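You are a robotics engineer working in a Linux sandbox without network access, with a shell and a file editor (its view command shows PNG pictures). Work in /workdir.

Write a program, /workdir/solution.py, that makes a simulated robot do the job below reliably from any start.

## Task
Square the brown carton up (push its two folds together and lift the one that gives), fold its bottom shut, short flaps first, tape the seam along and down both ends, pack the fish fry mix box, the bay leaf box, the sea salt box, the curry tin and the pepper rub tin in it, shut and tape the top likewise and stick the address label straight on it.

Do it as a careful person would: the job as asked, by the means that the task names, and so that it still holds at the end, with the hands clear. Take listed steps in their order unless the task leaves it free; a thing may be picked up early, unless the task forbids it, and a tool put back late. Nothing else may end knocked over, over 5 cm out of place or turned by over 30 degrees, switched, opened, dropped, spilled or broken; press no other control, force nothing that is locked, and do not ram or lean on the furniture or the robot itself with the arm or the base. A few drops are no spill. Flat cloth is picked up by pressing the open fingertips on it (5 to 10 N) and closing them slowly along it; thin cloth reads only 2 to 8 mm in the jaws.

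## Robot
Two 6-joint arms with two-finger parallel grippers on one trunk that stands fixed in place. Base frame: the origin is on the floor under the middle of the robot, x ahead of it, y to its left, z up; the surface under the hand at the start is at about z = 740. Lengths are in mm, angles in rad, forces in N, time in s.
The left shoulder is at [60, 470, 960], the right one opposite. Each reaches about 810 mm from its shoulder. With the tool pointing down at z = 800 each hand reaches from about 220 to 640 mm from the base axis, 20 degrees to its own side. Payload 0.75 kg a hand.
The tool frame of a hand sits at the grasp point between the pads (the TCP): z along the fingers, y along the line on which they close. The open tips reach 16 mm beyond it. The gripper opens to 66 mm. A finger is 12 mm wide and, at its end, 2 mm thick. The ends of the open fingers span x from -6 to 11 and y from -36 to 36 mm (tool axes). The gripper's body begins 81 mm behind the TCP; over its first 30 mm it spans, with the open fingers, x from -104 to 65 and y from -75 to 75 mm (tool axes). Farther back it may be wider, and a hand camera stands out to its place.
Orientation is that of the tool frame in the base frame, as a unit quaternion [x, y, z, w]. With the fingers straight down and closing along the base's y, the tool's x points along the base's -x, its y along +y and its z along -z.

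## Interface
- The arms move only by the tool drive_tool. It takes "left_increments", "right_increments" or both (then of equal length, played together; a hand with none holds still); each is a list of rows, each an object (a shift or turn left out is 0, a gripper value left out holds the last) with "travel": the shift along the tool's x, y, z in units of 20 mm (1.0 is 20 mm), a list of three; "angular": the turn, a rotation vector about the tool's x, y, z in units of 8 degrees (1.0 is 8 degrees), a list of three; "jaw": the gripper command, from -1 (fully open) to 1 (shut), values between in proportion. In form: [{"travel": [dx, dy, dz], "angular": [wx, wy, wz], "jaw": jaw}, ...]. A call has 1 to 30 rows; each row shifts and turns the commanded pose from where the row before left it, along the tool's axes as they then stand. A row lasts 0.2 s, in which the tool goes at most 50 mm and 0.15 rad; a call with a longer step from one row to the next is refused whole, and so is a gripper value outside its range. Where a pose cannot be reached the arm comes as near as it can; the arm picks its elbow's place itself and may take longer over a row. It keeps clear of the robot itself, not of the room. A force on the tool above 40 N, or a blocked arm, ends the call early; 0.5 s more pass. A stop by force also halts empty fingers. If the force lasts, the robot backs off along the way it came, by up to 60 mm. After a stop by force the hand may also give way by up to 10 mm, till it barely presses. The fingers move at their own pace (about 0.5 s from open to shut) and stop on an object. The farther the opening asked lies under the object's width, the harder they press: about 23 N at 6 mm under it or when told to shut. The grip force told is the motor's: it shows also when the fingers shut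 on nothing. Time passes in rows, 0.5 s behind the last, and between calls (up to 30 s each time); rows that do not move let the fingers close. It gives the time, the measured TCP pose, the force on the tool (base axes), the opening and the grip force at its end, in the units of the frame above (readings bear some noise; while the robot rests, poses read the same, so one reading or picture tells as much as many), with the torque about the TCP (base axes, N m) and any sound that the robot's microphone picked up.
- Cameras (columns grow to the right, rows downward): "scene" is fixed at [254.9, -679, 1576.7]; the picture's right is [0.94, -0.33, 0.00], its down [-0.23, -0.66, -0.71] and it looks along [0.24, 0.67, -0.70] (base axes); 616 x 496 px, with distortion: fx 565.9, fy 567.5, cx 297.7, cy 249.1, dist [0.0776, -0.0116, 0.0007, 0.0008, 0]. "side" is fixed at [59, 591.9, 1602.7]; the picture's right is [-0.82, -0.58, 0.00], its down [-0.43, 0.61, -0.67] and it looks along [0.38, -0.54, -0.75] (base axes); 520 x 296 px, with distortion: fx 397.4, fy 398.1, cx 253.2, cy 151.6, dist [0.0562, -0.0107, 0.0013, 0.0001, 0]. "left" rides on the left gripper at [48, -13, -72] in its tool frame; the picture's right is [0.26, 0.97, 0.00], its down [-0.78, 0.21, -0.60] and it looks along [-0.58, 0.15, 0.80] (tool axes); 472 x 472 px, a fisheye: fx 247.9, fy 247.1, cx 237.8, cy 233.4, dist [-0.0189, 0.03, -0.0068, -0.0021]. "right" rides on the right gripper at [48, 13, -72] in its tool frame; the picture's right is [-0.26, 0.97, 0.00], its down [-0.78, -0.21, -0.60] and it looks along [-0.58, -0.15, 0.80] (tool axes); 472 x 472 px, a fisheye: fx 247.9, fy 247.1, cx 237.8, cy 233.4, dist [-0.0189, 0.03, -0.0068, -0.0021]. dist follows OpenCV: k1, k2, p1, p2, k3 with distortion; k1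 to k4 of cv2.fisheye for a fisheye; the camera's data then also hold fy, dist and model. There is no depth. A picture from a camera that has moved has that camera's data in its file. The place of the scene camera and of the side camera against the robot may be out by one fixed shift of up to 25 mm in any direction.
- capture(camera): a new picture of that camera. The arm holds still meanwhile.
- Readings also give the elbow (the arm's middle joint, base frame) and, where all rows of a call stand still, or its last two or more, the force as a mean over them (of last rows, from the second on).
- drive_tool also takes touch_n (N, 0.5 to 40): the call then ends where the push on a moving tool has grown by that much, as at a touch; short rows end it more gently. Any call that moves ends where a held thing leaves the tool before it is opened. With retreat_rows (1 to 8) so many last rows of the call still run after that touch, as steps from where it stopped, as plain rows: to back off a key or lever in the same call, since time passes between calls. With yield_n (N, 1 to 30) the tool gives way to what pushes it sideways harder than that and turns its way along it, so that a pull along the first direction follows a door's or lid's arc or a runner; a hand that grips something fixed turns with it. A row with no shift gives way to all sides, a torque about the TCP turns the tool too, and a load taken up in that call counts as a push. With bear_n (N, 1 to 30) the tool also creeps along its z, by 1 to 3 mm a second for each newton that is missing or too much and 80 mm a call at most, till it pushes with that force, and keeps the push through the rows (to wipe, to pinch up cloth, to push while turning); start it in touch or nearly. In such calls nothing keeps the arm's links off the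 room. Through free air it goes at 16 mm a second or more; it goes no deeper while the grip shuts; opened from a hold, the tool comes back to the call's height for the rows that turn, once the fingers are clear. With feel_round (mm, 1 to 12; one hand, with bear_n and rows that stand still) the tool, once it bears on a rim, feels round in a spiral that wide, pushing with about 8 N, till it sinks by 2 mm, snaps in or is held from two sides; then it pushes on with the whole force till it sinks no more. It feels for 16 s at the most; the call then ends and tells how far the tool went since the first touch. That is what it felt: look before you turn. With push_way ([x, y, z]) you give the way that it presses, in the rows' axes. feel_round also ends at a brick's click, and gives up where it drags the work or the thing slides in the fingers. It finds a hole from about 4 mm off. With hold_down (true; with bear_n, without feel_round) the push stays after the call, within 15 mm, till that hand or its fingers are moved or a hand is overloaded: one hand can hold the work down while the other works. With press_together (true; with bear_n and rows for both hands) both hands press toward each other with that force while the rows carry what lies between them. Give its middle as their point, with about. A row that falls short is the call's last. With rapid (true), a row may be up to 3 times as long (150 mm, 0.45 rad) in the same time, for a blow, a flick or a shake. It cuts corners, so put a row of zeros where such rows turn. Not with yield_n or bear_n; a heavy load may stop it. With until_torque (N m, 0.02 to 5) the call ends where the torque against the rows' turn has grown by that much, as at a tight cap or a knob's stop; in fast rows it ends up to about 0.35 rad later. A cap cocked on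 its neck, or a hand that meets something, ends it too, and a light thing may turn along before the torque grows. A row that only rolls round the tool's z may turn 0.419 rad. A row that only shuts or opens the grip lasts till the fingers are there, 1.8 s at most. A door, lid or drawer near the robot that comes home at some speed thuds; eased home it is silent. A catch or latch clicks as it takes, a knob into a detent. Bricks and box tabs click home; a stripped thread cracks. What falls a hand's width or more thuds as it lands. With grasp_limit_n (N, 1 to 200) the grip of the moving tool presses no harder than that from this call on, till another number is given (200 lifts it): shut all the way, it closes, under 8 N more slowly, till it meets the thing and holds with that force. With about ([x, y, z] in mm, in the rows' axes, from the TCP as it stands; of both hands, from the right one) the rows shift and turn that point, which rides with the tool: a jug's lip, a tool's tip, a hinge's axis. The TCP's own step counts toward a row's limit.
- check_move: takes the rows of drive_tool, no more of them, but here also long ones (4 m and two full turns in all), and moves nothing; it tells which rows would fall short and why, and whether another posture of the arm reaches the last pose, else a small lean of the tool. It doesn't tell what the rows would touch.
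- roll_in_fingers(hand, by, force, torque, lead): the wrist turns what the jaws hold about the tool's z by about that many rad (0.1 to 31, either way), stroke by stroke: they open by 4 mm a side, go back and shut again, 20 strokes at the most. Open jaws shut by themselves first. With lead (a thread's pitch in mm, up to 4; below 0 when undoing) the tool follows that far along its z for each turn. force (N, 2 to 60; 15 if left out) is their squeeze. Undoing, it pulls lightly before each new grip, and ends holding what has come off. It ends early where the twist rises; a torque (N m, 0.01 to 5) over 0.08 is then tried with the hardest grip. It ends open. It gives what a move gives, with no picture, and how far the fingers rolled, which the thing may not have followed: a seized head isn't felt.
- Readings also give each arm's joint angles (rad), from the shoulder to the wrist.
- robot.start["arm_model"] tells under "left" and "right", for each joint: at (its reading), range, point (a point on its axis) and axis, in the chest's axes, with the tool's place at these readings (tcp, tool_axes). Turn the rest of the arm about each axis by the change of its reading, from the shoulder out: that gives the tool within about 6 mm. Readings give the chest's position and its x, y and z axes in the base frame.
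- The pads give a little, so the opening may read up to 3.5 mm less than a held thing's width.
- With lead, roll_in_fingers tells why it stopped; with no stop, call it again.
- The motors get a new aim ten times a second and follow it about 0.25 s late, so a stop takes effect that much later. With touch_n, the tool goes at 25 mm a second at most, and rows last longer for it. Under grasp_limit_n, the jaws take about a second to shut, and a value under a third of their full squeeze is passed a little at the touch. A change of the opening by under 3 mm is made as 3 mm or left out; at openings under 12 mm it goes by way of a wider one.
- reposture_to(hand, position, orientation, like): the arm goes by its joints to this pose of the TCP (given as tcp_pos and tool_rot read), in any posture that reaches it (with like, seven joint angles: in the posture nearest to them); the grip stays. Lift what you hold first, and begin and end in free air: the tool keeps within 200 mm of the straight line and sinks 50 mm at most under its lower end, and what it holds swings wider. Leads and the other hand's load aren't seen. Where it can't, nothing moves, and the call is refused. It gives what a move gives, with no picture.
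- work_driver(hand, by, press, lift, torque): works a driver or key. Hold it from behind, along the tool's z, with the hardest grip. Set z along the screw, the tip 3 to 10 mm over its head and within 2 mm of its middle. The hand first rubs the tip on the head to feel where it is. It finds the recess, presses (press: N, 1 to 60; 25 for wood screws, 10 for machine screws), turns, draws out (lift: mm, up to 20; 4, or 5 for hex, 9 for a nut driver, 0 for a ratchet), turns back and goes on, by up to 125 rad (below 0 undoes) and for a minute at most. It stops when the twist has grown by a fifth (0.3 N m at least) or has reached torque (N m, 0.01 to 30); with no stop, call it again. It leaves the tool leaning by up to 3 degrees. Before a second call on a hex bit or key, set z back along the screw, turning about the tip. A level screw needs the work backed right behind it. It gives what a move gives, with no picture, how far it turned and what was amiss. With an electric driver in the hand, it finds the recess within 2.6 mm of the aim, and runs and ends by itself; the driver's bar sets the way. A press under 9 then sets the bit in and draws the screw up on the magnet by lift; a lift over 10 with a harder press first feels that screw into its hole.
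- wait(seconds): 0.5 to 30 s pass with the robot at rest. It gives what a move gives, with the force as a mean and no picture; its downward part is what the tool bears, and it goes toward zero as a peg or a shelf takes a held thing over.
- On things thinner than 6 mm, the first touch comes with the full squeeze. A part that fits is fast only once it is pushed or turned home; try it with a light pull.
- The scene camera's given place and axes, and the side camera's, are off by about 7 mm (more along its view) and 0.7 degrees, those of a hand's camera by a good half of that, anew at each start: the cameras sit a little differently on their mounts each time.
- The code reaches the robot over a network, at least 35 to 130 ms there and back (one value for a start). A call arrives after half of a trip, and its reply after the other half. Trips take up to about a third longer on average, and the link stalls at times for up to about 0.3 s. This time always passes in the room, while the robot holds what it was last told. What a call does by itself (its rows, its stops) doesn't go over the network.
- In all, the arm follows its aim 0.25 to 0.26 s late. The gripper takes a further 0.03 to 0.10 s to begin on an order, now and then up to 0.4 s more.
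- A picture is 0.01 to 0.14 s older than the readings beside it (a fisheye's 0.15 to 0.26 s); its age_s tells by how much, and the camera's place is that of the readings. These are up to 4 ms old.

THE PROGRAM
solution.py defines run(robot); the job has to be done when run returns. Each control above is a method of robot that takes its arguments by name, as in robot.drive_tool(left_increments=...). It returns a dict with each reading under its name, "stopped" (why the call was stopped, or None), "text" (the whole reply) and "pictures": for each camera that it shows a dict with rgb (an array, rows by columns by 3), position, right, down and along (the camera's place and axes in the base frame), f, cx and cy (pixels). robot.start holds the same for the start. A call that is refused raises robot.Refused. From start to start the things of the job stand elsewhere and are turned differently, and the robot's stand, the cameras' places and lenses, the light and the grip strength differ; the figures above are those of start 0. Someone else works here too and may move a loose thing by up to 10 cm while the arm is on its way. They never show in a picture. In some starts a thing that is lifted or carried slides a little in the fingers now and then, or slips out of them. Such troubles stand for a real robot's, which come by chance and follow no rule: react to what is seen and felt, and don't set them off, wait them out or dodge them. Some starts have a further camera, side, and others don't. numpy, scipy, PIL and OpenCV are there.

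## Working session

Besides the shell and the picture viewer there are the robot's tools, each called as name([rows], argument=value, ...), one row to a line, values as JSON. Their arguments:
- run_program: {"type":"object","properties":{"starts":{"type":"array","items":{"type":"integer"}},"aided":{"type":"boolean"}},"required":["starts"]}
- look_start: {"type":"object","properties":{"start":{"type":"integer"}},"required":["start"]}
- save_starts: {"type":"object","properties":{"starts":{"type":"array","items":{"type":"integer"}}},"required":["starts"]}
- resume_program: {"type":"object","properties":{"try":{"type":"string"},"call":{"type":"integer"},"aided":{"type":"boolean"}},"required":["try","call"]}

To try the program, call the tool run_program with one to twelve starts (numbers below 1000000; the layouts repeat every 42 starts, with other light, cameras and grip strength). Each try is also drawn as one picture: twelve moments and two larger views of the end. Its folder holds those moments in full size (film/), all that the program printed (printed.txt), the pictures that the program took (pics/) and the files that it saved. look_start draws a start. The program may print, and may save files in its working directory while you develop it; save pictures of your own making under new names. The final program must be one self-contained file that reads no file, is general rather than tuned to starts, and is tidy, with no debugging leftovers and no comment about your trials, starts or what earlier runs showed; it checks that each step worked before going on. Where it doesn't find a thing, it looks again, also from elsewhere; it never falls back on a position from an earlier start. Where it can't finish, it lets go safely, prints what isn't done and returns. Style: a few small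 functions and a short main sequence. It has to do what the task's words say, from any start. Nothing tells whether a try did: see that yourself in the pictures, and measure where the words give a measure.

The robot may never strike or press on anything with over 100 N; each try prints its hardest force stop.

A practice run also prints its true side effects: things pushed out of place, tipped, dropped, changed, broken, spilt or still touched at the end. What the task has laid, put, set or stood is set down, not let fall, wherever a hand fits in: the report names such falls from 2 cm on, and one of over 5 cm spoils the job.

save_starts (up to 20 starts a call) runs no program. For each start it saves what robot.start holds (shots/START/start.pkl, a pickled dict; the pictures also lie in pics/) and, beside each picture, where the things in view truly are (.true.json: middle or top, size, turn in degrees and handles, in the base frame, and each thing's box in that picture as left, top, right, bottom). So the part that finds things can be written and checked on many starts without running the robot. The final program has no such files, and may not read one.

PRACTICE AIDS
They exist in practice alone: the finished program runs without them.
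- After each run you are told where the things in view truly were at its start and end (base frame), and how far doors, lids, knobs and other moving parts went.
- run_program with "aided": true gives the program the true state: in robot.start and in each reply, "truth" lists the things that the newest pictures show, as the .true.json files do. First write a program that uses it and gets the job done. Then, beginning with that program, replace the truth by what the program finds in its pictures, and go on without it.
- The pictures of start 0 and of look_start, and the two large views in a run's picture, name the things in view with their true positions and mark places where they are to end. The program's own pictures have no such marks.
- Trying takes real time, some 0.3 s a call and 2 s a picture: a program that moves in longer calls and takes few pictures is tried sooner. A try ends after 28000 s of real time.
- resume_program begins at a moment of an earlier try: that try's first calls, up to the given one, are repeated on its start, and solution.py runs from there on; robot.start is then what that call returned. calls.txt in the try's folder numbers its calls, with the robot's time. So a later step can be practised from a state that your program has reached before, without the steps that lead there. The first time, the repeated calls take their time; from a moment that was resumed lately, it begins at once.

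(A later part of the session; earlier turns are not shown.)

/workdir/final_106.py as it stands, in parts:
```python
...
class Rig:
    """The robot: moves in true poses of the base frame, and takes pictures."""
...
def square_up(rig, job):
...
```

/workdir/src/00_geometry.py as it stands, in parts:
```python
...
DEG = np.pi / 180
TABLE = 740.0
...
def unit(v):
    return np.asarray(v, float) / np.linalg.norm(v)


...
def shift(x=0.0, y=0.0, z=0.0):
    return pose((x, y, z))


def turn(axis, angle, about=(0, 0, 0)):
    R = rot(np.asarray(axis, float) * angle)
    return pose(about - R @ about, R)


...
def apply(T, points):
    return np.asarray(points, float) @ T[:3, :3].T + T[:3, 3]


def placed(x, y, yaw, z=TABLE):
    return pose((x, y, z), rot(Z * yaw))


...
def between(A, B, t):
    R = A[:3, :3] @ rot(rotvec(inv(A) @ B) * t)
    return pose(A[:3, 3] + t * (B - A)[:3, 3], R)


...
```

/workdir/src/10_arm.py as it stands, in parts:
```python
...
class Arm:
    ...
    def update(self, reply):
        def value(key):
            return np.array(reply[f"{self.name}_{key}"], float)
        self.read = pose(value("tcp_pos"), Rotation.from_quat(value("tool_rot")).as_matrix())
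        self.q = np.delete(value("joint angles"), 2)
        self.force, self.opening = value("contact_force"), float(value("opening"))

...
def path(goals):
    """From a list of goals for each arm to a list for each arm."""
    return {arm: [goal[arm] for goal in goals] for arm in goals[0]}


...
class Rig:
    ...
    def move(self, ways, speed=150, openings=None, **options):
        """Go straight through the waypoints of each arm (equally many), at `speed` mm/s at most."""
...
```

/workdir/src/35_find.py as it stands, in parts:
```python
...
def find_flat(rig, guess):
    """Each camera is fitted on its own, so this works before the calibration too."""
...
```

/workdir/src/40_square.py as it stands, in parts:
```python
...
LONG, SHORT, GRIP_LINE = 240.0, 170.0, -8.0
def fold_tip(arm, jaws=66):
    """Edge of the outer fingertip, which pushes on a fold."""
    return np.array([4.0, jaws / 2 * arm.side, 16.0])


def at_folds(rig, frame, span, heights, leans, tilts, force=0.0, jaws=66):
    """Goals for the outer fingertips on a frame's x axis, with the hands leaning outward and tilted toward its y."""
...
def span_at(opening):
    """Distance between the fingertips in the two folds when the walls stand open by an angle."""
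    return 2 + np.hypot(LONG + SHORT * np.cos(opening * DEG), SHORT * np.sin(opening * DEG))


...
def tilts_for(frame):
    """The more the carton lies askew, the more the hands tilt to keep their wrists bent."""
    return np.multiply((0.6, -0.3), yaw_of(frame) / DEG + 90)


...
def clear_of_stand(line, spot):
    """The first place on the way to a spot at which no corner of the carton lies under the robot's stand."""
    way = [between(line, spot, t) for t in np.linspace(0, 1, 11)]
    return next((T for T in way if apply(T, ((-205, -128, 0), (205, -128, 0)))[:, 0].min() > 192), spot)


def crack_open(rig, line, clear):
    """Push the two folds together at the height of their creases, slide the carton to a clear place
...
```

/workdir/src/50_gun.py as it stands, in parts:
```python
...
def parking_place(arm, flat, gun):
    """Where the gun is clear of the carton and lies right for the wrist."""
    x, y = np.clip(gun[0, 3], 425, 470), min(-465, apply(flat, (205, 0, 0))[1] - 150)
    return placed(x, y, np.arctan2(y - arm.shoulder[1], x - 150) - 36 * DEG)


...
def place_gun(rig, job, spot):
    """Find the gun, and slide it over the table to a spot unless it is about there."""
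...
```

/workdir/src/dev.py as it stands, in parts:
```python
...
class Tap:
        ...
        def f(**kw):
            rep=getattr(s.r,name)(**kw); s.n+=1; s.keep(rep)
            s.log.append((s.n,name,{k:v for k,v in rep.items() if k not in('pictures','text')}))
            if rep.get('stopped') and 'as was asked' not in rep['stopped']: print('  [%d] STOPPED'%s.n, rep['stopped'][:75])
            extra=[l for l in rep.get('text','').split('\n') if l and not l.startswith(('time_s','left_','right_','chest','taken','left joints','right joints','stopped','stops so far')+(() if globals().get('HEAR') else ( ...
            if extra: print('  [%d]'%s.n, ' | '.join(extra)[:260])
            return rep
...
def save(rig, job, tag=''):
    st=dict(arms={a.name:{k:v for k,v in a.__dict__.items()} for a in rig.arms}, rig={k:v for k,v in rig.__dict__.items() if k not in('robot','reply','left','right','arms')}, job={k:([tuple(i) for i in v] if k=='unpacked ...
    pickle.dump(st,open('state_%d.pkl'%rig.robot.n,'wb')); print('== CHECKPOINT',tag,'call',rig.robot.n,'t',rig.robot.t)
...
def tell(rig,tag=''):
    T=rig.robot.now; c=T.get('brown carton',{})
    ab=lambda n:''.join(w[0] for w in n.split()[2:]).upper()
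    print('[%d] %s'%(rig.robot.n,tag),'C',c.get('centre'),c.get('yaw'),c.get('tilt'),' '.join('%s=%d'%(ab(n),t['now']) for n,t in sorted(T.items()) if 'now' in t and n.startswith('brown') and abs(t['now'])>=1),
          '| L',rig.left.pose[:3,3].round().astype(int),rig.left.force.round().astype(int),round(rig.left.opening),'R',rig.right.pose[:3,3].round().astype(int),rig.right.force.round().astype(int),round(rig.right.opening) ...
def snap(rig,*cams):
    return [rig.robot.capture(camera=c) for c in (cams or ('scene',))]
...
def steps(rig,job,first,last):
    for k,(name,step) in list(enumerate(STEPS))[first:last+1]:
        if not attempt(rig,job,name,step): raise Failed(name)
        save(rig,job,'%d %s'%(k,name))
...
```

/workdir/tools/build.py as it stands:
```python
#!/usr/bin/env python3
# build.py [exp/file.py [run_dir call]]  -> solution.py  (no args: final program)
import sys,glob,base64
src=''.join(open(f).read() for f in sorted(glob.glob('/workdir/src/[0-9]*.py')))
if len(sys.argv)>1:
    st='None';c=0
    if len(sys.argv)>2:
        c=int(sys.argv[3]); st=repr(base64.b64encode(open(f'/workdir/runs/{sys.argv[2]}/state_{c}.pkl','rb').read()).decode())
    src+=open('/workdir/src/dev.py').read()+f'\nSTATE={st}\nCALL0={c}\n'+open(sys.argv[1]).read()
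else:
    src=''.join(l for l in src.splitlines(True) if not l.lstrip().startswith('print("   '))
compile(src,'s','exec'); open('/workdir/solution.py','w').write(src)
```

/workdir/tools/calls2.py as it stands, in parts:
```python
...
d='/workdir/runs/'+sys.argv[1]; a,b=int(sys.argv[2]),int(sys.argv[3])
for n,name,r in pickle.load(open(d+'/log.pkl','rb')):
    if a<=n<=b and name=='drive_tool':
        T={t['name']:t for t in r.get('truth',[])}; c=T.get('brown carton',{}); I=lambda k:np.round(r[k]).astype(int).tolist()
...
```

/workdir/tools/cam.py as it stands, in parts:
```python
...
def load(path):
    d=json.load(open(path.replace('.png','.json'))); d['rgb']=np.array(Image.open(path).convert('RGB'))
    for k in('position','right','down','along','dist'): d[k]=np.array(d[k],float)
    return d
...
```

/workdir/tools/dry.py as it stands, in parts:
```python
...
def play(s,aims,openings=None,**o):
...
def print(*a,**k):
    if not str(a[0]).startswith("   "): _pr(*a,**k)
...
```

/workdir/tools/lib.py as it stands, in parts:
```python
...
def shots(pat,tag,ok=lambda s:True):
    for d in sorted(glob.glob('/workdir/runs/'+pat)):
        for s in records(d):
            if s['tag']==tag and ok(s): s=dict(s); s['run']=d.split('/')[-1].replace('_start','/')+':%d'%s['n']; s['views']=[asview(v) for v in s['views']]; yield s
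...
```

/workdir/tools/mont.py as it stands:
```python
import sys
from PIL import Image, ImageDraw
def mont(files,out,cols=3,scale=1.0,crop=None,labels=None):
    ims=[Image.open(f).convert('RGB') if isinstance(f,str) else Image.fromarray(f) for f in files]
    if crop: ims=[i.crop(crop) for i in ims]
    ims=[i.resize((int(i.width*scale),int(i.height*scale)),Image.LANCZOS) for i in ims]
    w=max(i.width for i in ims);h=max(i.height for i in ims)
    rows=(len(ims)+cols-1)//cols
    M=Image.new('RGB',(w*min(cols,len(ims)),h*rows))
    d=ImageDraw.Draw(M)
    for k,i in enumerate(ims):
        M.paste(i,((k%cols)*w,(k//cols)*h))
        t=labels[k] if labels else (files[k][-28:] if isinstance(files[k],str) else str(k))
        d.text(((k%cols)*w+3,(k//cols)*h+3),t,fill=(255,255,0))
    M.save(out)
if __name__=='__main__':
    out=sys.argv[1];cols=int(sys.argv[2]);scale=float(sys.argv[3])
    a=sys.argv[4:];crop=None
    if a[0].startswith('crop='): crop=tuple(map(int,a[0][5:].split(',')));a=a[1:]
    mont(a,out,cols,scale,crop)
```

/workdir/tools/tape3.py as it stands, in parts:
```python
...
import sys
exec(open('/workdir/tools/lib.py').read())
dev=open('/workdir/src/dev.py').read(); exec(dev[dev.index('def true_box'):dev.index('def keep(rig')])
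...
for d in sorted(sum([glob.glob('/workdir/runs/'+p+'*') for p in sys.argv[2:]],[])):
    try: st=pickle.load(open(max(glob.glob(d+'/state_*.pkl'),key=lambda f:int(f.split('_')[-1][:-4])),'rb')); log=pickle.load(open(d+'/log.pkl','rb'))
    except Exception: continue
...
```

```bash
cd /workdir && cat > tools/stand.py <<'E'
# stand.py runs... : fingertips against the true folds during stand_up (s along fold, o outward along diagonal, w sideways)
import sys
exec(open('/workdir/tools/lib.py').read())
ALL='-a' in sys.argv
for d in sorted(sum([glob.glob('/workdir/runs/'+p+'*') for p in sys.argv[1:] if p[0]!='-'],[])):
    try: st=pickle.load(open(max(glob.glob(d+'/state_*.pkl'),key=lambda f:int(f.split('_')[-1][:-4])),'rb')); log=pickle.load(open(d+'/log.pkl','rb'))
    except Exception: continue
    off=st['offset']; arms=[]
    for n in('left','right'):
        a=object.__new__(Arm); a.__dict__.update(st['arms'][n]); arms.append(a)
    out=[]; top=0
    for n,name,r in log:
        if name!='drive_tool' or n>260: continue
        T={t['name']:t for t in r.get('truth',[])}; w={k:T.get('brown carton %s wall'%k) for k in('left','back','right')}
        P={}
        for a in arms: a.update(r)
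        lw=w['left']['now'] if w['left'] else w['right']['now'] if w['right'] else None
        if lw is None or lw<8 or not w['back']: continue
        if lw>110: top=1
        if top and lw<110: break
        ax=unit(w['back']['axis']); R=np.array(w['back']['pivot'])+off
        if w['left']: L=2*np.array(w['left']['centre'])-w['left']['pivot']+off
        else: L=2*np.array(T['brown carton']['centre'])-(2*np.array(w['right']['centre'])-w['back']['pivot'])+off if 'brown carton' in T else None
        if L is None: continue
        u=unit(L-R); v=np.cross(u,ax); s=''
        for a,F in zip(arms,(L,R)):
            e=apply(a.pose,fold_tip(a,a.opening))-F; s+=' %s s%3.0f o%3.0f w%3.0f F%3.0f'%(a.name[0],e@ax,e@u*a.side,e@v,a.force@u*a.side)
        h=np.cross(u,Z); h=unit(h); roll=np.degrees(np.arctan2(ax@h,ax@np.cross(h,u)))
        out.append('%3d lw%3.0f roll%4.0f dz%4.0f'%(n,lw,roll,(L-R)[2])+s)
    if ALL: print(d[14:]); print('\n'.join('   '+o for o in out))
    else: print('%-8s'%d[14:].replace('_start','/'),' || '.join(out[-3:-1] if top else out[-2:]))
E
python3 tools/stand.py -a 105_start15; python3 tools/stand.py 102 103 104 105 | cut -c1-200
```

```text
105_start15
    93 lw  9 roll -90 dz -22 l s  8 o  0 w -3 F  2 r s 11 o  1 w  3 F 14
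    94 lw 16 roll -90 dz -43 l s  8 o -0 w -3 F  2 r s 11 o  1 w  3 F 10
    95 lw 20 roll -90 dz -42 l s  7 o -1 w -4 F  7 r s 11 o  1 w  3 F 12
    96 lw 61 roll  -6 dz -38 l s 54 o -5 w -0 F  5 r s 10 o  2 w -0 F  2
    97 lw 78 roll  -3 dz -12 l s 55 o -6 w -0 F  4 r s  1 o  5 w -1 F -3
    98 lw135 roll   0 dz   0 l s 37 o  8 w  6 F 14 r s -0 o  5 w  0 F  9
102/105  172 lw  8 roll -90 dz -22 l s  8 o  0 w -2 F  5 r s  8 o -1 w  0 F 16 || 202 lw  8 roll -90 dz -20 l s  9 o -0 w -3 F  5 r s 10 o -0 w  1 F 16
102/112   97 lw 62 roll  -8 dz -43 l s 54 o -6 w -1 F  4 r s  4 o  2 w  1 F  3 ||  98 lw 74 roll  -4 dz -12 l s 52 o -8 w -2 F  4 r s  8 o  4 w -0 F -2
102/47   152 lw 57 roll  -8 dz -38 l s 55 o -8 w -2 F  3 r s 10 o  2 w  3 F  3 || 153 lw 70 roll  -3 dz -10 l s 54 o -9 w -1 F  5 r s 12 o  5 w  2 F -3
102/49    96 lw 58 roll  -9 dz -43 l s 54 o -5 w  1 F  4 r s 10 o -0 w -1 F  3 ||  97 lw 74 roll  -3 dz -10 l s 54 o -6 w -1 F  4 r s 14 o  0 w  0 F -5
102/50   198 lw 58 roll  -3 dz -39 l s 54 o -5 w  1 F  5 r s  8 o  1 w -2 F  2 || 199 lw 71 roll  -2 dz  -7 l s 50 o -8 w  1 F  3 r s 12 o  3 w -1 F -3
102/60   138 lw 61 roll  -7 dz -40 l s 54 o -5 w  0 F  5 r s  9 o  0 w -1 F  3 || 139 lw 74 roll  -3 dz  -8 l s 53 o -5 w  1 F  5 r s 13 o  2 w -2 F -3
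102/66    93 lw 60 roll -12 dz -40 l s 57 o -6 w -2 F  4 r s 10 o  0 w  1 F  2 ||  94 lw 70 roll  -5 dz -14 l s 54 o -7 w -1 F  7 r s  6 o  2 w  1 F -1
102/77   164 lw 56 roll   1 dz -39 l s 54 o -5 w  2 F  7 r s 10 o -1 w -1 F  3 || 165 lw 70 roll  -2 dz  -6 l s 52 o -8 w  3 F  3 r s 14 o  2 w -1 F -4
103/0     99 lw 60 roll -28 dz -32 l s 48 o -2 w -3 F  5 r s  8 o  1 w  2 F  4 || 100 lw 76 roll  -0 dz   3 l s 25 o  0 w -3 F -2 r s  8 o  4 w  1 F -6
103/105  189 lw  9 roll -90 dz -22 l s  7 o -0 w -5 F  8 r s  6 o  0 w  1 F 16 || 222 lw  9 roll -90 dz -22 l s  5 o  1 w -5 F  9 r s  8 o -0 w  1 F 17
103/2     95 lw 61 roll  -8 dz -41 l s 56 o -3 w -1 F  4 r s  7 o  2 w  5 F  3 ||  96 lw 74 roll  -4 dz -12 l s 54 o -4 w -2 F  6 r s 11 o  5 w  3 F -2
103/4     93 lw 60 roll  -5 dz -38 l s 52 o -5 w -1 F  4 r s  9 o  0 w -1 F  3 ||  94 lw 75 roll  -4 dz -12 l s 53 o -6 w -0 F  5 r s 11 o  2 w -1 F -3
103/6     93 lw 62 roll -11 dz -44 l s 58 o -3 w -1 F  4 r s  9 o  1 w  2 F  2 ||  94 lw 79 roll -12 dz -42 l s 57 o -2 w -1 F -0 r s-16 o  4 w  1 F -3
103/9     97 lw 60 roll -12 dz -43 l s 57 o -7 w -0 F  4 r s  9 o  2 w  2 F  3 ||  98 lw 70 roll  -6 dz -20 l s 55 o -9 w -1 F  6 r s  5 o  3 w  1 F -1
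104/10    89 lw 60 roll  -3 dz -44 l s 51 o -5 w  1 F  4 r s  7 o  1 w  1 F  2 ||  90 lw 73 roll  -4 dz -12 l s 51 o -5 w -0 F  2 r s 12 o  3 w -0 F -3
104/105   94 lw 60 roll  -6 dz -40 l s 53 o -2 w  1 F  5 r s  9 o -0 w -1 F  3 ||  95 lw 72 roll  -3 dz  -8 l s 52 o -7 w -0 F  5 r s 14 o  1 w -1 F -4
104/11    98 lw 60 roll  -8 dz -40 l s 54 o -6 w -3 F  3 r s  8 o  3 w  3 F  4 ||  99 lw 75 roll  -3 dz -12 l s 53 o -5 w -1 F -1 r s 11 o  5 w  1 F -4
104/12    94 lw 57 roll -17 dz -44 l s 59 o-10 w -2 F  6 r s 12 o  3 w  1 F  3 ||  95 lw 74 roll  -7 dz -22 l s 59 o -9 w -5 F  9 r s  4 o  4 w -3 F -0
104/2     93 lw 61 roll -10 dz -39 l s 55 o -4 w -3 F  4 r s  7 o  2 w  5 F  2 ||  94 lw 75 roll  -3 dz -10 l s 52 o -4 w -2 F  6 r s 11 o  5 w  3 F -4
104/4     96 lw 60 roll -11 dz -41 l s 55 o -5 w -0 F  4 r s 10 o  1 w -1 F  3 ||  97 lw 74 roll  -3 dz -10 l s 52 o -4 w -1 F  1 r s 12 o  2 w -1 F -3
105/1     96 lw 60 roll -15 dz -43 l s 57 o -6 w -1 F  4 r s 10 o  0 w  1 F  3 ||  97 lw 73 roll -10 dz -30 l s 53 o -6 w -0 F  8 r s-15 o  3 w -0 F  1
105/13    96 lw 59 roll -14 dz -42 l s 58 o -7 w -2 F  5 r s  9 o  1 w  1 F  2 ||  97 lw 72 roll  -8 dz -24 l s 54 o-10 w -3 F  6 r s-10 o  2 w  1 F -0
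105/14   101 lw 63 roll -14 dz -43 l s 59 o -6 w -1 F  3 r s  8 o  2 w  4 F  2 || 102 lw 75 roll  -9 dz -29 l s 56 o -8 w -1 F  7 r s-14 o  5 w  2 F  1
105/15    96 lw 61 roll  -6 dz -38 l s 54 o -5 w -0 F  5 r s 10 o  2 w -0 F  2 ||  97 lw 78 roll  -3 dz -12 l s 55 o -6 w -0 F  4 r s  1 o  5 w -1 F -3
105/16    93 lw 60 roll -13 dz -43 l s 58 o-10 w -0 F  5 r s  9 o  2 w  3 F  2 ||  94 lw 73 roll  -5 dz -16 l s 53 o -9 w -2 F  6 r s -3 o  4 w  1 F -1
105/17    94 lw 60 roll -11 dz -41 l s 55 o -6 w -1 F  4 r s  9 o  2 w  3 F  3 ||  95 lw 77 roll  -6 dz -22 l s 54 o -6 w -2 F  6 r s -7 o  3 w  2 F -3
105/20    98 lw 58 roll -15 dz -43 l s 59 o-10 w -4 F  4 r s 10 o  2 w  1 F  3 ||  99 lw 72 roll -10 dz -32 l s 54 o-10 w -6 F  3 r s-18 o  3 w  0 F  1
105/22    95 lw 60 roll -24 dz -33 l s 49 o -1 w -2 F  6 r s  9 o  2 w  2 F  5 ||  96 lw 77 roll   0 dz   0 l s 32 o  0 w  0 F -3 r s  8 o  3 w  1 F -4
105/23    99 lw 61 roll  -9 dz -40 l s 56 o -6 w -1 F  5 r s 10 o -1 w -1 F  3 || 100 lw 75 roll -10 dz -33 l s 54 o -7 w -1 F  7 r s-19 o  1 w -1 F -1
105/25    94 lw 59 roll -14 dz -43 l s 59 o-10 w -2 F  3 r s  9 o  1 w  3 F  3 ||  95 lw 74 roll  -8 dz -26 l s 55 o -7 w -4 F  8 r s-13 o  2 w  1 F -0
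```

```bash
cd /workdir
cat > exp/su2.py <<'E'
_su=stand_up
def stand_up(rig,*a):
    mv=Rig.move
    def split(s,ways,*b,**k):
        v=list(ways.values())[0]
        if not isinstance(v,list): return mv(s,ways,*b,**k)
        for i in range(len(v)): mv(s,{arm:w[i] for arm,w in ways.items()},*b,**k)
    Rig.move=split
    try: _su(rig,*a)
    finally: Rig.move=mv
def experiment(rig,job):
    steps(rig,job,0,0)
    save(rig,job,'0')
    square_up(rig,job)
E
python3 tools/build.py exp/su2.py
```

```text
(no output)
```

run_program(starts=[249,15], aided=true)

```text
start 249: the program ran to its end; ended at 179 s after 132 calls; force stops 0; side effects: parcel gun was pushed out of place; parcel right is still touched; parcel left bottom is still touched; parcel right bottom is still touched; parcel front bottom is still touched; parcel does not stay where it was left; picture: runs/107_start249/film.png
truly, at the start (base frame, mm): brown carton middle [481.0, 64.0, 742.0], turned -99.0 degrees; fish fry mix box middle [354.0, 320.0, 772.0], turned 101.0 degrees; brown carton inside top [437.0, 71.0, 828.0], turned -99.0 degrees; bay leaf box middle [460.0, 284.0, 767.0], turned 101.0 degrees; sea salt box middle [540.0, 398.0, 769.0], turned 101.0 degrees; curry tin middle [446.0, 388.0, 772.0], turned 98.0 degrees; pepper rub tin middle [554.0, 294.0, 772.0], turned 98.0 degrees; address label middle [702.0, -354.0, 815.0], turned -115.0 degrees; brown carton back bottom flap middle [363.0, -90.0, 752.0], turned to 0.0 degrees (shut 90.0, open 0.0); brown carton right bottom flap middle [361.0, -125.0, 745.0], turned to -0.0 degrees (shut 90.0, open 0.0); seasoning board middle [448.0, 332.0, 746.0], turned 98.0 degrees; brown carton back wall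 middle [455.0, -104.0, 752.0], turned to 178.0 degrees (shut 90.0, open 0.0); brown carton right wall middle [450.0, -139.0, 745.0], turned to 2.0 degrees (shut 90.0, open 0.0); brown carton front bottom flap middle [389.0, 78.0, 742.0], turned to 0.0 degrees (shut 90.0, open 0.0); brown carton left bottom flap middle [398.0, 112.0, 749.0], turned to 0.0 degrees (shut 90.0, open 0.0); brown carton back top flap middle [548.0, -118.0, 752.0], turned to 0.0 degrees (shut 90.0, open 0.0)
truly, at the end (base frame, mm): brown carton middle [319.0, -1.0, 1045.0], turned -141.0 degrees; fish fry mix box middle [354.0, 320.0, 772.0], turned 101.0 degrees; brown carton inside top [226.0, -1.0, 1074.0], turned -141.0 degrees; bay leaf box middle [460.0, 284.0, 767.0], turned 101.0 degrees; sea salt box middle [540.0, 398.0, 769.0], turned 101.0 degrees; curry tin middle [446.0, 388.0, 772.0], turned 98.0 degrees; pepper rub tin middle [554.0, 294.0, 772.0], turned 98.0 degrees; address label middle [702.0, -354.0, 815.0], turned -115.0 degrees; brown carton left bottom flap middle [246.0, 65.0, 1107.0], turned to -1.5 degrees (shut 90.0, open 0.0); brown carton left wall middle [292.0, -12.0, 1112.0], turned to 34.4 degrees (shut 90.0, open 0.0); brown carton front bottom flap middle [274.0, 81.0, 1038.0], turned to -3.3 degrees (shut 90.0, open 0.0); brown carton left top flap middle [336.0, -90.0, 1118.0], turned to -1.0 degrees (shut 90.0, open 0.0); brown carton front top flap middle [365.0, -83.0, 1052.0], turned to 1.1 degrees (shut 90.0, open 0.0); brown carton back bottom flap middle [150.0, 2.0, 946.0], turned to -0.4 degrees (shut 90.0, open 0.0); brown carton back wall middle [197.0, -79.0, 952.0], turned to 145.6 degrees (shut 90.0, open 0.0); brown carton back top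 flap middle [243.0, -160.0, 958.0], turned to -0.3 degrees (shut 90.0, open 0.0)
truly, parts that move: brown carton back bottom flap turns from 90 (shut) to 0 (open) degrees: 0 at the start, -0.4 to 0 on the way, -0.4 at the end; brown carton right bottom flap turns from 90 (shut) to 0 (open) degrees: -0 at the start, -0 to -0 on the way, -0 at the end; brown carton back wall turns from 90 (shut) to 0 (open) degrees: 178 at the start, 117.7 to 178 on the way, 145.6 at the end; brown carton right wall turns from 90 (shut) to 0 (open) degrees: 2 at the start, 2 to 62.3 on the way, 22.9 at the end; brown carton front bottom flap turns from 90 (shut) to 0 (open) degrees: 0 at the start, -5.8 to 1.5 on the way, -3.3 at the end; brown carton left bottom flap turns from 90 (shut) to 0 (open) degrees: 0 at the start, -15 to 0 on the way, -1.5 at the end; brown carton back top flap turns from 90 (shut) to 0 (open) degrees: 0 at the start, -0.3 to 0 on the way, -0.3 at the end; brown carton left wall turns from 90 (shut) to 0 (open) degrees: 2 at the start, 2 to 62.3 on the way, 34.4 at the end

start 15: the program ran to its end; ended at 191 s after 133 calls; force stops 0; side effects: parcel gun was pushed out of place; parcel is still touched; parcel front bottom is still touched; picture: runs/107_start15/film.png
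truly, at the start (base frame, mm): brown carton middle [341.0, -77.0, 742.0], turned -90.0 degrees; fish fry mix box middle [461.0, 379.0, 772.0], turned -32.0 degrees; brown carton inside top [297.0, -77.0, 828.0], turned -90.0 degrees; bay leaf box middle [363.0, 326.0, 767.0], turned -32.0 degrees; sea salt box middle [392.0, 189.0, 769.0], turned -32.0 degrees; curry tin middle [449.0, 266.0, 772.0], turned -35.0 degrees; pepper rub tin middle [307.0, 250.0, 772.0], turned -35.0 degrees; address label middle [587.0, -461.0, 815.0], turned -91.0 degrees; brown carton left bottom flap middle [251.0, -42.0, 749.0], turned to 0.0 degrees (shut 90.0, open 0.0); brown carton left wall middle [341.0, -41.0, 749.0], turned to 2.0 degrees (shut 90.0, open 0.0); brown carton front bottom flap middle [247.0, -77.0, 742.0], turned to 0.0 degrees (shut 90.0, open 0.0); seasoning board middle [407.0, 302.0, 746.0], turned -35.0 degrees; brown carton left top flap middle [431.0, -41.0, 749.0], turned to 0.0 degrees (shut 90.0, open 0.0); brown carton front top flap middle [435.0, -76.0, 742.0], turned to 0.0 degrees (shut 90.0, open 0.0); brown carton back bottom flap middle [248.0, -247.0, 752.0], turned to 0.0 degrees (shut 90.0, open 0.0); brown carton back wall middle [342.0, -246.0, 752.0], turned to 178.0 degrees (shut 90.0, open 0.0)
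truly, at the end (base frame, mm): brown carton middle [245.0, -90.0, 805.0], turned -68.0 degrees; fish fry mix box middle [461.0, 379.0, 772.0], turned -32.0 degrees; brown carton inside top [240.0, -109.0, 901.0], turned -68.0 degrees; bay leaf box middle [363.0, 326.0, 767.0], turned -32.0 degrees; sea salt box middle [392.0, 189.0, 769.0], turned -32.0 degrees; curry tin middle [449.0, 266.0, 772.0], turned -35.0 degrees; pepper rub tin middle [307.0, 250.0, 772.0], turned -35.0 degrees; address label middle [587.0, -461.0, 815.0], turned -91.0 degrees; brown carton left wall middle [241.0, -55.0, 836.0], turned to 15.4 degrees (shut 90.0, open 0.0); brown carton left bottom flap middle [165.0, -92.0, 867.0], turned to -1.0 degrees (shut 90.0, open 0.0); brown carton left top flap middle [317.0, -18.0, 806.0], turned to -0.9 degrees (shut 90.0, open 0.0); brown carton back bottom flap middle [246.0, -278.0, 855.0], turned to 0.0 degrees (shut 90.0, open 0.0); brown carton back wall middle [325.0, -240.0, 823.0], turned to 164.6 degrees (shut 90.0, open 0.0); brown carton front bottom flap middle [166.0, -129.0, 838.0], turned to 2.0 degrees (shut 90.0, open 0.0); brown carton front top flap middle [325.0, -51.0, 775.0], turned to 1.7 degrees (shut 90.0, open 0.0); brown carton back top flap middle [405.0, -201.0, 791.0], turned to -0.1 degrees (shut 90.0, open 0.0)
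truly, parts that move: brown carton left bottom flap turns from 90 (shut) to 0 (open) degrees: 0 at the start, -1 to 0 on the way, -1 at the end; brown carton left wall turns from 90 (shut) to 0 (open) degrees: 2 at the start, 2 to 66.6 on the way, 15.4 at the end; brown carton front bottom flap turns from 90 (shut) to 0 (open) degrees: 0 at the start, 0 to 2 on the way, 2 at the end; brown carton left top flap turns from 90 (shut) to 0 (open) degrees: 0 at the start, -1.2 to 0 on the way, -0.9 at the end; brown carton front top flap turns from 90 (shut) to 0 (open) degrees: 0 at the start, 0 to 8.6 on the way, 1.7 at the end; brown carton back bottom flap turns from 90 (shut) to 0 (open) degrees: 0 at the start, 0 to 0 on the way, 0 at the end; brown carton back wall turns from 90 (shut) to 0 (open) degrees: 178 at the start, 113.4 to 178 on the way, 164.6 at the end; brown carton back top flap turns from 90 (shut) to 0 (open) degrees: 0 at the start, -0.1 to 0 on the way, -0.1 at the end
```

```bash
cd /workdir && python3 tools/stand.py -a 107 | cut -c1-120 | head -56
```

```text
107_start15
    92 lw  8 roll -90 dz -20 l s 12 o -1 w -5 F 10 r s 12 o  0 w  2 F 18
    93 lw  9 roll -90 dz -22 l s 14 o  1 w -5 F  2 r s 12 o  0 w  1 F 13
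    94 lw 16 roll -90 dz -44 l s 13 o -0 w -3 F  1 r s 12 o  0 w  2 F  9
    95 lw 20 roll -90 dz -42 l s 13 o -0 w -4 F  3 r s 12 o  0 w  2 F 14
    96 lw 20 roll -90 dz -41 l s 14 o -2 w -5 F 11 r s 13 o  1 w  2 F 12
    97 lw 47 roll -89 dz  -2 l s 13 o -3 w -3 F -3 r s 12 o  1 w  2 F  3
    98 lw 49 roll -87 dz  10 l s 11 o -2 w -4 F  1 r s 12 o  1 w  1 F  2
    99 lw 52 roll -88 dz   9 l s 12 o -2 w -2 F  1 r s 12 o  2 w  2 F  1
   100 lw 54 roll -61 dz  -9 l s 32 o -0 w -2 F  3 r s 12 o  2 w  1 F  3
   101 lw 58 roll -43 dz -18 l s 41 o -1 w -3 F  4 r s 12 o  3 w  1 F  4
   102 lw 61 roll -41 dz -25 l s 50 o -2 w -1 F  5 r s 12 o  3 w  2 F  3
   103 lw 62 roll -39 dz -20 l s 44 o -1 w -3 F  5 r s 12 o  2 w  2 F  6
   104 lw 63 roll -39 dz  -9 l s 27 o  0 w -4 F  0 r s 11 o  3 w  2 F  4
   105 lw 67 roll -39 dz   9 l s  6 o  0 w -5 F -3 r s 12 o  3 w  2 F  4
   106 lw 66 roll -35 dz  21 l s -2 o  0 w -4 F -2 r s 12 o  4 w  2 F  4
   107 lw 66 roll -31 dz  29 l s -1 o -1 w -4 F  2 r s 11 o  5 w  3 F  4
   108 lw 18 roll -70 dz  25 l s-86 o-16 w118 F -6 r s-122 o-69 w131 F -4
   109 lw 15 roll -70 dz  29 l s-70 o-20 w108 F -2 r s-150 o-76 w137 F -3
   110 lw 15 roll -70 dz  29 l s-69 o-24 w111 F  5 r s-151 o-76 w133 F  2
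   111 lw 15 roll -70 dz  29 l s-70 o-34 w116 F  8 r s-150 o-85 w124 F  4
   112 lw 15 roll -70 dz  29 l s-71 o-44 w118 F  7 r s-148 o-95 w123 F  5
   113 lw 15 roll -70 dz  29 l s-74 o-56 w120 F  8 r s-146 o-106 w122 F  3
   114 lw 15 roll -70 dz  29 l s-76 o-68 w120 F  8 r s-143 o-117 w121 F  3
   115 lw 15 roll -70 dz  29 l s-78 o-80 w123 F  8 r s-138 o-130 w119 F  3
   116 lw 15 roll -70 dz  29 l s-82 o-94 w125 F  8 r s-134 o-143 w117 F  2
   117 lw 15 roll -70 dz  29 l s-84 o-81 w114 F -8 r s-136 o-119 w129 F -3
   118 lw 15 roll -70 dz  29 l s-79 o-59 w113 F -8 r s-142 o-99 w133 F -3
   119 lw 15 roll -70 dz  29 l s-75 o-41 w111 F -8 r s-147 o-83 w136 F -3
   120 lw 15 roll -70 dz  29 l s-71 o-25 w109 F -7 r s-151 o-66 w138 F -4
   121 lw 15 roll -70 dz  29 l s-68 o-11 w106 F -7 r s-155 o-51 w140 F -4
   122 lw 15 roll -70 dz  29 l s-26 o 27 w210 F  0 r s-109 o-30 w262 F -1
   123 lw 15 roll -70 dz  29 l s-78 o 14 w330 F  9 r s 73 o-82 w301 F  1
   127 lw 15 roll -70 dz  29 l s-12 o 32 w344 F  8 r s128 o-116 w313 F  0
   131 lw 15 roll -70 dz  29 l s-12 o 33 w345 F  8 r s 47 o-146 w397 F  2
107_start249
    93 lw 16 roll -90 dz -41 l s 12 o -1 w -5 F  8 r s  7 o  1 w  2 F  5
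    94 lw 19 roll -90 dz -34 l s 11 o -1 w -4 F  5 r s  7 o  1 w  1 F  2
    95 lw 20 roll -90 dz -39 l s 10 o -3 w -3 F  4 r s  7 o  1 w  1 F  3
    96 lw 46 roll -89 dz   2 l s  9 o -2 w -4 F -3 r s  7 o  1 w  0 F  2
    97 lw 48 roll -87 dz   4 l s 10 o -3 w -3 F  1 r s  7 o  2 w  0 F  2
    98 lw 50 roll -89 dz   7 l s  8 o -2 w -3 F  1 r s  7 o  2 w  1 F  2
    99 lw 50 roll -66 dz  -7 l s 18 o -2 w -1 F  2 r s  7 o  2 w  1 F  2
   100 lw 55 roll -34 dz -31 l s 41 o -1 w -1 F  4 r s  6 o  2 w -1 F  3
   101 lw 57 roll -19 dz -55 l s 64 o -8 w -1 F  5 r s  7 o  2 w -1 F  4
   102 lw 58 roll -18 dz -48 l s 64 o -8 w  0 F  6 r s  8 o  2 w  1 F  4
   103 lw 59 roll -17 dz -46 l s 59 o-10 w  1 F -1 r s  8 o  3 w  1 F  2
   104 lw 62 roll -16 dz -46 l s 58 o-10 w -1 F -1 r s  3 o  3 w  2 F  2
   105 lw 34 roll -24 dz -38 l s 58 o-10 w  1 F -2 r s-19 o-62 w 75 F  1
   106 lw 29 roll -25 dz -34 l s 58 o-10 w  1 F -4 r s-37 o-85 w104 F  1
   107 lw 28 roll -24 dz -30 l s 57 o -9 w -1 F -3 r s-47 o-100 w115 F  1
   108 lw 27 roll -26 dz -32 l s 58 o -9 w  1 F -0 r s-64 o-118 w131 F  0
   109 lw 27 roll -25 dz -32 l s 58 o-10 w -0 F  8 r s-66 o-121 w127 F  1
   110 lw 27 roll -25 dz -32 l s 58 o-10 w  1 F  7 r s-65 o-135 w114 F  0
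   111 lw 27 roll -26 dz -32 l s 57 o -9 w  1 F  7 r s-58 o-153 w101 F -0
   112 lw 27 roll -26 dz -32 l s 58 o -9 w -0 F  9 r s-52 o-170 w 87 F  0
```

```bash
cd /workdir && grep -v "^   " runs/101_start112/out.txt | cut -c1-200 | head -12; python3 tools/stand.py -a 101_start112 100_start122 | cut -c1-120 | head -20; cat > exp/su3.py <<'E'
def experiment(rig,job):
    steps(rig,job,0,0)
    job.flat = find_flat(rig, job.flat)
    place_gun(rig, job, parking_place(rig.right, job.flat, job.gun))
    line, spot = find_flat(rig, job.flat) @ shift(y=GRIP_LINE), placed(*job.spot, -90 * DEG)
    job.flat = clear_of_stand(line, spot)
    job.push = crack_open(rig, line, job.flat)
E
python3 tools/build.py exp/su3.py
```

```text
offset [-9.2  3.   0. ] yaw -0.1 first guess off [ 27.1 -34. ]
46 tape gun (489 -358 0)->(463 -330 -5) q[0.88, 0.83, 0.86] err [ 8 -1  0]
== CHECKPOINT 0 looking round call 46 t 67.8
53 tape gun (463 -330 -5)->(462 -329 -5) q[0.8, 0.84, 0.79] err [7 0 0]
56 tape gun (462 -329 -5)->(461 -331 -5) q[1.05, 0.99, 1.03] err [ 6 -2  0]
62 tape gun (461 -331 -5)->False q[0.63, 0.58, 0.63]
Trouble in squaring the carton up: the tape gun is not where it was seen
62 ! in square_up>place_gun>grasp_gun>close_in>seen_near C [470.8, 42.0, 742.0] -98.0 0 
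74 tape gun (462 -329 -5)->(461 -329 -4) q[0.76, 0.83, 0.85] err [6 0 1]
77 tape gun (461 -329 -4)->(460 -331 -5) q[1.02, 1.05, 1.01] err [ 6 -2  0]
80 tape gun (460 -331 -5)->False q[0.62, 0.63, 0.61]
Trouble in squaring the carton up: the tape gun is not where it was seen
100_start122

101_start112
   128 lw 16 roll -90 dz -43 l s  8 o -1 w -5 F  8 r s  8 o  0 w -1 F  6
   129 lw 18 roll -90 dz -39 l s  8 o -1 w -3 F  4 r s  9 o  1 w -0 F  4
   130 lw 63 roll -29 dz -26 l s 40 o  1 w -3 F  4 r s  7 o  4 w  2 F  5
   131 lw 77 roll  -1 dz  11 l s 18 o -1 w -1 F -3 r s  9 o  5 w  2 F -3
   132 lw135 roll  -1 dz  24 l s 19 o  6 w  4 F 11 r s  9 o  5 w  1 F  8
```

resume_program(try="107_start249", call=1, aided=true)

```text
start 249: the program ran to its end; ended at 134 s after 91 calls; force stops 0; side effects: parcel gun was pushed out of place; parcel is still touched; parcel back is still touched; picture: runs/108_start249/film.png
truly, at the start (base frame, mm): brown carton middle [481.0, 64.0, 742.0], turned -99.0 degrees; fish fry mix box middle [354.0, 320.0, 772.0], turned 101.0 degrees; brown carton inside top [437.0, 71.0, 828.0], turned -99.0 degrees; bay leaf box middle [460.0, 284.0, 767.0], turned 101.0 degrees; sea salt box middle [540.0, 398.0, 769.0], turned 101.0 degrees; curry tin middle [446.0, 388.0, 772.0], turned 98.0 degrees; pepper rub tin middle [554.0, 294.0, 772.0], turned 98.0 degrees; address label middle [702.0, -354.0, 815.0], turned -115.0 degrees; brown carton back bottom flap middle [363.0, -90.0, 752.0], turned to 0.0 degrees (shut 90.0, open 0.0); brown carton right bottom flap middle [361.0, -125.0, 745.0], turned to -0.0 degrees (shut 90.0, open 0.0); seasoning board middle [448.0, 332.0, 746.0], turned 98.0 degrees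; brown carton back wall middle [455.0, -104.0, 752.0], turned to 178.0 degrees (shut 90.0, open 0.0); brown carton right wall middle [450.0, -139.0, 745.0], turned to 2.0 degrees (shut 90.0, open 0.0); brown carton front bottom flap middle [389.0, 78.0, 742.0], turned to 0.0 degrees (shut 90.0, open 0.0); brown carton left bottom flap middle [398.0, 112.0, 749.0], turned to 0.0 degrees (shut 90.0, open 0.0); brown carton back top flap middle [548.0, -118.0, 752.0], turned to 0.0 degrees (shut 90.0, open 0.0)
truly, at the end (base frame, mm): brown carton middle [488.0, 56.0, 745.0], turned -100.0 degrees; fish fry mix box middle [354.0, 320.0, 772.0], turned 101.0 degrees; brown carton inside top [444.0, 62.0, 832.0], turned -100.0 degrees; bay leaf box middle [460.0, 284.0, 767.0], turned 101.0 degrees; sea salt box middle [540.0, 398.0, 769.0], turned 101.0 degrees; curry tin middle [446.0, 388.0, 772.0], turned 98.0 degrees; pepper rub tin middle [554.0, 294.0, 772.0], turned 98.0 degrees; address label middle [702.0, -354.0, 815.0], turned -115.0 degrees; brown carton left wall middle [494.0, 95.0, 776.0], turned to 18.0 degrees (shut 90.0, open 0.0); brown carton right wall middle [453.0, -143.0, 766.0], turned to 18.0 degrees (shut 90.0, open 0.0); brown carton left bottom flap middle [406.0, 110.0, 776.0], turned to 0.0 degrees (shut 90.0, open 0.0); brown carton back wall middle [460.0, -104.0, 797.0], turned to 162.0 degrees (shut 90.0, open 0.0); brown carton right bottom flap middle [365.0, -127.0, 766.0], turned to -0.0 degrees (shut 90.0, open 0.0); brown carton left top flap middle [583.0, 80.0, 776.0], turned to 0.0 degrees (shut 90.0, open 0.0); brown carton front bottom flap middle [395.0, 72.0, 745.0], turned to 0.0 degrees (shut 90.0, open 0.0); brown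 carton back bottom flap middle [368.0, -88.0, 797.0], turned to 0.0 degrees (shut 90.0, open 0.0)
truly, parts that move: brown carton back bottom flap turns from 90 (shut) to 0 (open) degrees: 0 at the start, 0 to 0 on the way, 0 at the end; brown carton right bottom flap turns from 90 (shut) to 0 (open) degrees: -0 at the start, -0 to -0 on the way, -0 at the end; brown carton back wall turns from 90 (shut) to 0 (open) degrees: 178 at the start, 162 to 178 on the way, 162 at the end; brown carton right wall turns from 90 (shut) to 0 (open) degrees: 2 at the start, 2 to 18 on the way, 18 at the end; brown carton front bottom flap turns from 90 (shut) to 0 (open) degrees: 0 at the start, 0 to 0 on the way, 0 at the end; brown carton left bottom flap turns from 90 (shut) to 0 (open) degrees: 0 at the start, 0 to 0 on the way, 0 at the end; brown carton back top flap turns from 90 (shut) to 0 (open) degrees: 0 at the start, 0 to 0 on the way, 0 at the end; brown carton left wall turns from 90 (shut) to 0 (open) degrees: 2 at the start, 2 to 18 on the way, 18 at the end
```

```bash
cd /workdir && cat > exp/sulib.py <<'E'
def tr(rig,tag=''):
    T=rig.robot.now; w={k:T.get('brown carton %s wall'%k) for k in('left','back','right')}
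    if not(w['left'] and w['back']): print(tag,'unseen'); return
    ax=unit(w['back']['axis']); R=np.array(w['back']['pivot']); L=2*np.array(w['left']['centre'])-w['left']['pivot']
    u=unit(L-R); v=np.cross(u,ax); s=''; M=np.array(w['left']['pivot'])
    for a,F in zip(rig.arms,(L,R)):
        e=apply(a.pose,fold_tip(a,a.opening))-F; s+=' %s s%3.0f o%3.0f w%3.0f F%3.0f'%(a.name[0],e@ax,e@u*a.side,e@v,a.force@u*a.side)
    h=unit(np.cross(u,Z)); low=min(p[2] for p in(L,R,M,L+R-M))-135.5*abs(ax[2])-TABLE
    print('%-8s lw%3.0f roll%4.0f dz%4.0f low%3.0f'%(tag,w['left']['now'],np.degrees(np.arctan2(ax@h,ax@np.cross(h,u))),(L-R)[2],low)+s)
E
cat exp/sulib.py > exp/su4.py; cat >> exp/su4.py <<'E'
def experiment(rig,job):
    line,spot,push=job.flat,placed(*job.spot,-90*DEG),job.push
    def rising(t, roll, z, opening, lean, force):
        frame = between(line, spot @ shift(y=-25), t)
        tilts = tilts_for(frame) - np.interp(roll, [60, 90], [0, 8])
        return at_folds(rig, frame @ shift(z=z) @ turn(X, -roll * DEG), span_at(opening), 0, lean, tilts, force)
    slide = [at_folds(rig, T, 407, (22, 58), (31, 23), tilts_for(T), push - 1)
             for T in (between(line, spot, 0.3), between(line, spot, 0.6))]
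    rig.move(path(slide), 70); tr(rig,'slide')
    for step in ((0.8, 0, 85, 22, 50, 4.5), (1, 0, 125, 25, 75, 4.5), (1, 0, 190, 28, 90, 4.5), (1, 22, 220, 32, 90, 4.5),None,None,
             (1, 45, 230, 36, 90, 4.5),None,None, (1, 68, 235, 40, 90, 4.5), (1, 90, 235, 44, 90, 4),None,None):
        if step: rig.move(rising(*step),110)
        else: rig.robot.wait(seconds=2); rig.play({a:[a.aim] for a in rig.arms})
        tr(rig,str(step[1] if step else 'wait'))
    snap(rig,'left','right','scene')
E
python3 tools/build.py exp/su4.py 108_start249 91; cat > tools/last.sh <<'E'
#!/bin/bash
cat $(ls -d /workdir/runs/* | tail -1)/out.txt | cut -c1-160
E
```

```text
(no output)
```

resume_program(try="108_start249", call=91, aided=true)

```text
start 249: the program ran to its end; ended at 165 s after 23 calls; force stops 0; side effects: parcel gun was pushed out of place; parcel left bottom is still touched; parcel back bottom is still touched; parcel right bottom is still touched; parcel front bottom is still touched; picture: runs/109_start249/film.png
truly, at the start (base frame, mm): brown carton middle [481.0, 64.0, 742.0], turned -99.0 degrees; fish fry mix box middle [354.0, 320.0, 772.0], turned 101.0 degrees; brown carton inside top [437.0, 71.0, 828.0], turned -99.0 degrees; bay leaf box middle [460.0, 284.0, 767.0], turned 101.0 degrees; sea salt box middle [540.0, 398.0, 769.0], turned 101.0 degrees; curry tin middle [446.0, 388.0, 772.0], turned 98.0 degrees; pepper rub tin middle [554.0, 294.0, 772.0], turned 98.0 degrees; address label middle [702.0, -354.0, 815.0], turned -115.0 degrees; brown carton back bottom flap middle [363.0, -90.0, 752.0], turned to 0.0 degrees (shut 90.0, open 0.0); brown carton right bottom flap middle [361.0, -125.0, 745.0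], turned to -0.0 degrees (shut 90.0, open 0.0); seasoning board middle [448.0, 332.0, 746.0], turned 98.0 degrees; brown carton back wall middle [455.0, -104.0, 752.0], turned to 178.0 degrees (shut 90.0, open 0.0); brown carton right wall middle [450.0, -139.0, 745.0], turned to 2.0 degrees (shut 90.0, open 0.0); brown carton front bottom flap middle [389.0, 78.0, 742.0], turned to 0.0 degrees (shut 90.0, open 0.0); brown carton left bottom flap middle [398.0, 112.0, 749.0], turned to 0.0 degrees (shut 90.0, open 0.0); brown carton back top flap middle [548.0, -118.0, 752.0], turned to 0.0 degrees (shut 90.0, open 0.0)
truly, at the end (base frame, mm): brown carton middle [326.0, -46.0, 882.0], turned -114.0 degrees; fish fry mix box middle [354.0, 320.0, 772.0], turned 101.0 degrees; brown carton inside top [404.0, -81.0, 930.0], turned -114.0 degrees; bay leaf box middle [460.0, 284.0, 767.0], turned 101.0 degrees; sea salt box middle [540.0, 398.0, 769.0], turned 101.0 degrees; curry tin middle [446.0, 388.0, 772.0], turned 98.0 degrees; pepper rub tin middle [554.0, 294.0, 772.0], turned 98.0 degrees; address label middle [702.0, -354.0, 815.0], turned -115.0 degrees; brown carton left bottom flap middle [434.0, 4.0, 974.0], turned to -0.2 degrees (shut 90.0, open 0.0); brown carton left wall middle [437.0, 1.0, 884.0], turned to 67.2 degrees (shut 90.0, open 0.0); brown carton right bottom flap middle [332.0, -218.0, 976.0], turned to 0.0 degrees (shut 90.0, open 0.0); brown carton back bottom flap middle [443.0, -170.0, 983.0], turned to -0.4 degrees (shut 90.0, open 0.0); brown carton right wall middle [335.0, -220.0, 886.0], turned to 67.2 degrees (shut 90.0, open 0.0); brown carton back wall middle [445.0, -172.0, 889.0], turned to 112.8 degrees (shut 90.0,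 open 0.0); brown carton front bottom flap middle [323.0, -44.0, 975.0], turned to 0.0 degrees (shut 90.0, open 0.0); brown carton left top flap middle [440.0, -1.0, 794.0], turned to 0.0 degrees (shut 90.0, open 0.0)
truly, parts that move: brown carton back bottom flap turns from 90 (shut) to 0 (open) degrees: 0 at the start, -0.4 to 0 on the way, -0.4 at the end; brown carton right bottom flap turns from 90 (shut) to 0 (open) degrees: -0 at the start, -0.1 to -0 on the way, 0 at the end; brown carton back wall turns from 90 (shut) to 0 (open) degrees: 178 at the start, 107 to 178 on the way, 112.8 at the end; brown carton right wall turns from 90 (shut) to 0 (open) degrees: 2 at the start, 2 to 73 on the way, 67.2 at the end; brown carton front bottom flap turns from 90 (shut) to 0 (open) degrees: 0 at the start, 0 to 0 on the way, 0 at the end; brown carton left bottom flap turns from 90 (shut) to 0 (open) degrees: 0 at the start, -0.2 to 0 on the way, -0.2 at the end; brown carton back top flap turns from 90 (shut) to 0 (open) degrees: 0 at the start, 0 to 0 on the way, 0 at the end; brown carton left wall turns from 90 (shut) to 0 (open) degrees: 2 at the start, 2 to 73 on the way, 67.2 at the end
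```

```bash
cd /workdir && bash tools/last.sh | head -30
```

```text
slide    lw 12 roll -90 dz -29 low  8 l s 15 o -2 w -6 F  5 r s  6 o  1 w  1 F  5
0        lw 39 roll -90 dz   8 low  8 l s 16 o -2 w -6 F  0 r s  6 o  1 w  0 F  3
0        lw 56 roll -89 dz  -7 low 20 l s 15 o -4 w -2 F -2 r s  6 o  2 w  0 F  2
0        lw 66 roll -89 dz   0 low 62 l s 13 o -3 w -2 F -3 r s  6 o  2 w  1 F  3
22       lw 67 roll -64 dz  -9 low 38 l s 15 o -2 w -1 F  2 r s  6 o  2 w  1 F  3
wait     lw 69 roll -60 dz -19 low 28 l s 37 o -2 w -2 F  2 r s  5 o  3 w  1 F  3
wait     lw 69 roll -60 dz -20 low 27 l s 37 o -2 w -1 F  2 r s  6 o  3 w  0 F  2
45       lw 73 roll -37 dz -25 low 26 l s 36 o -1 w -1 F  5 r s  6 o  2 w  0 F  2
wait     lw 73 roll -37 dz -26 low 27 l s 37 o -1 w -0 F  5 r s  5 o  3 w  0 F  3
wait     lw 73 roll -37 dz -27 low 25 l s 38 o -1 w  0 F  5 r s  5 o  3 w -0 F  4
68       lw 73 roll  -5 dz  21 low 22 l s 41 o -1 w  1 F  6 r s 65 o -1 w  0 F  1
90       lw 67 roll  -2 dz -10 low  4 l s 79 o -9 w -0 F  5 r s 71 o -5 w -0 F  2
wait     lw 67 roll  -2 dz  -9 low  6 l s 77 o -9 w  0 F  5 r s 70 o -6 w -0 F  2
wait     lw 67 roll  -2 dz  -9 low  6 l s 77 o -9 w -1 F  5 r s 71 o -6 w -0 F  2
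== CHECKPOINT end call 114 t 164.9
   rss 103 cpu 1
min slack {}
```

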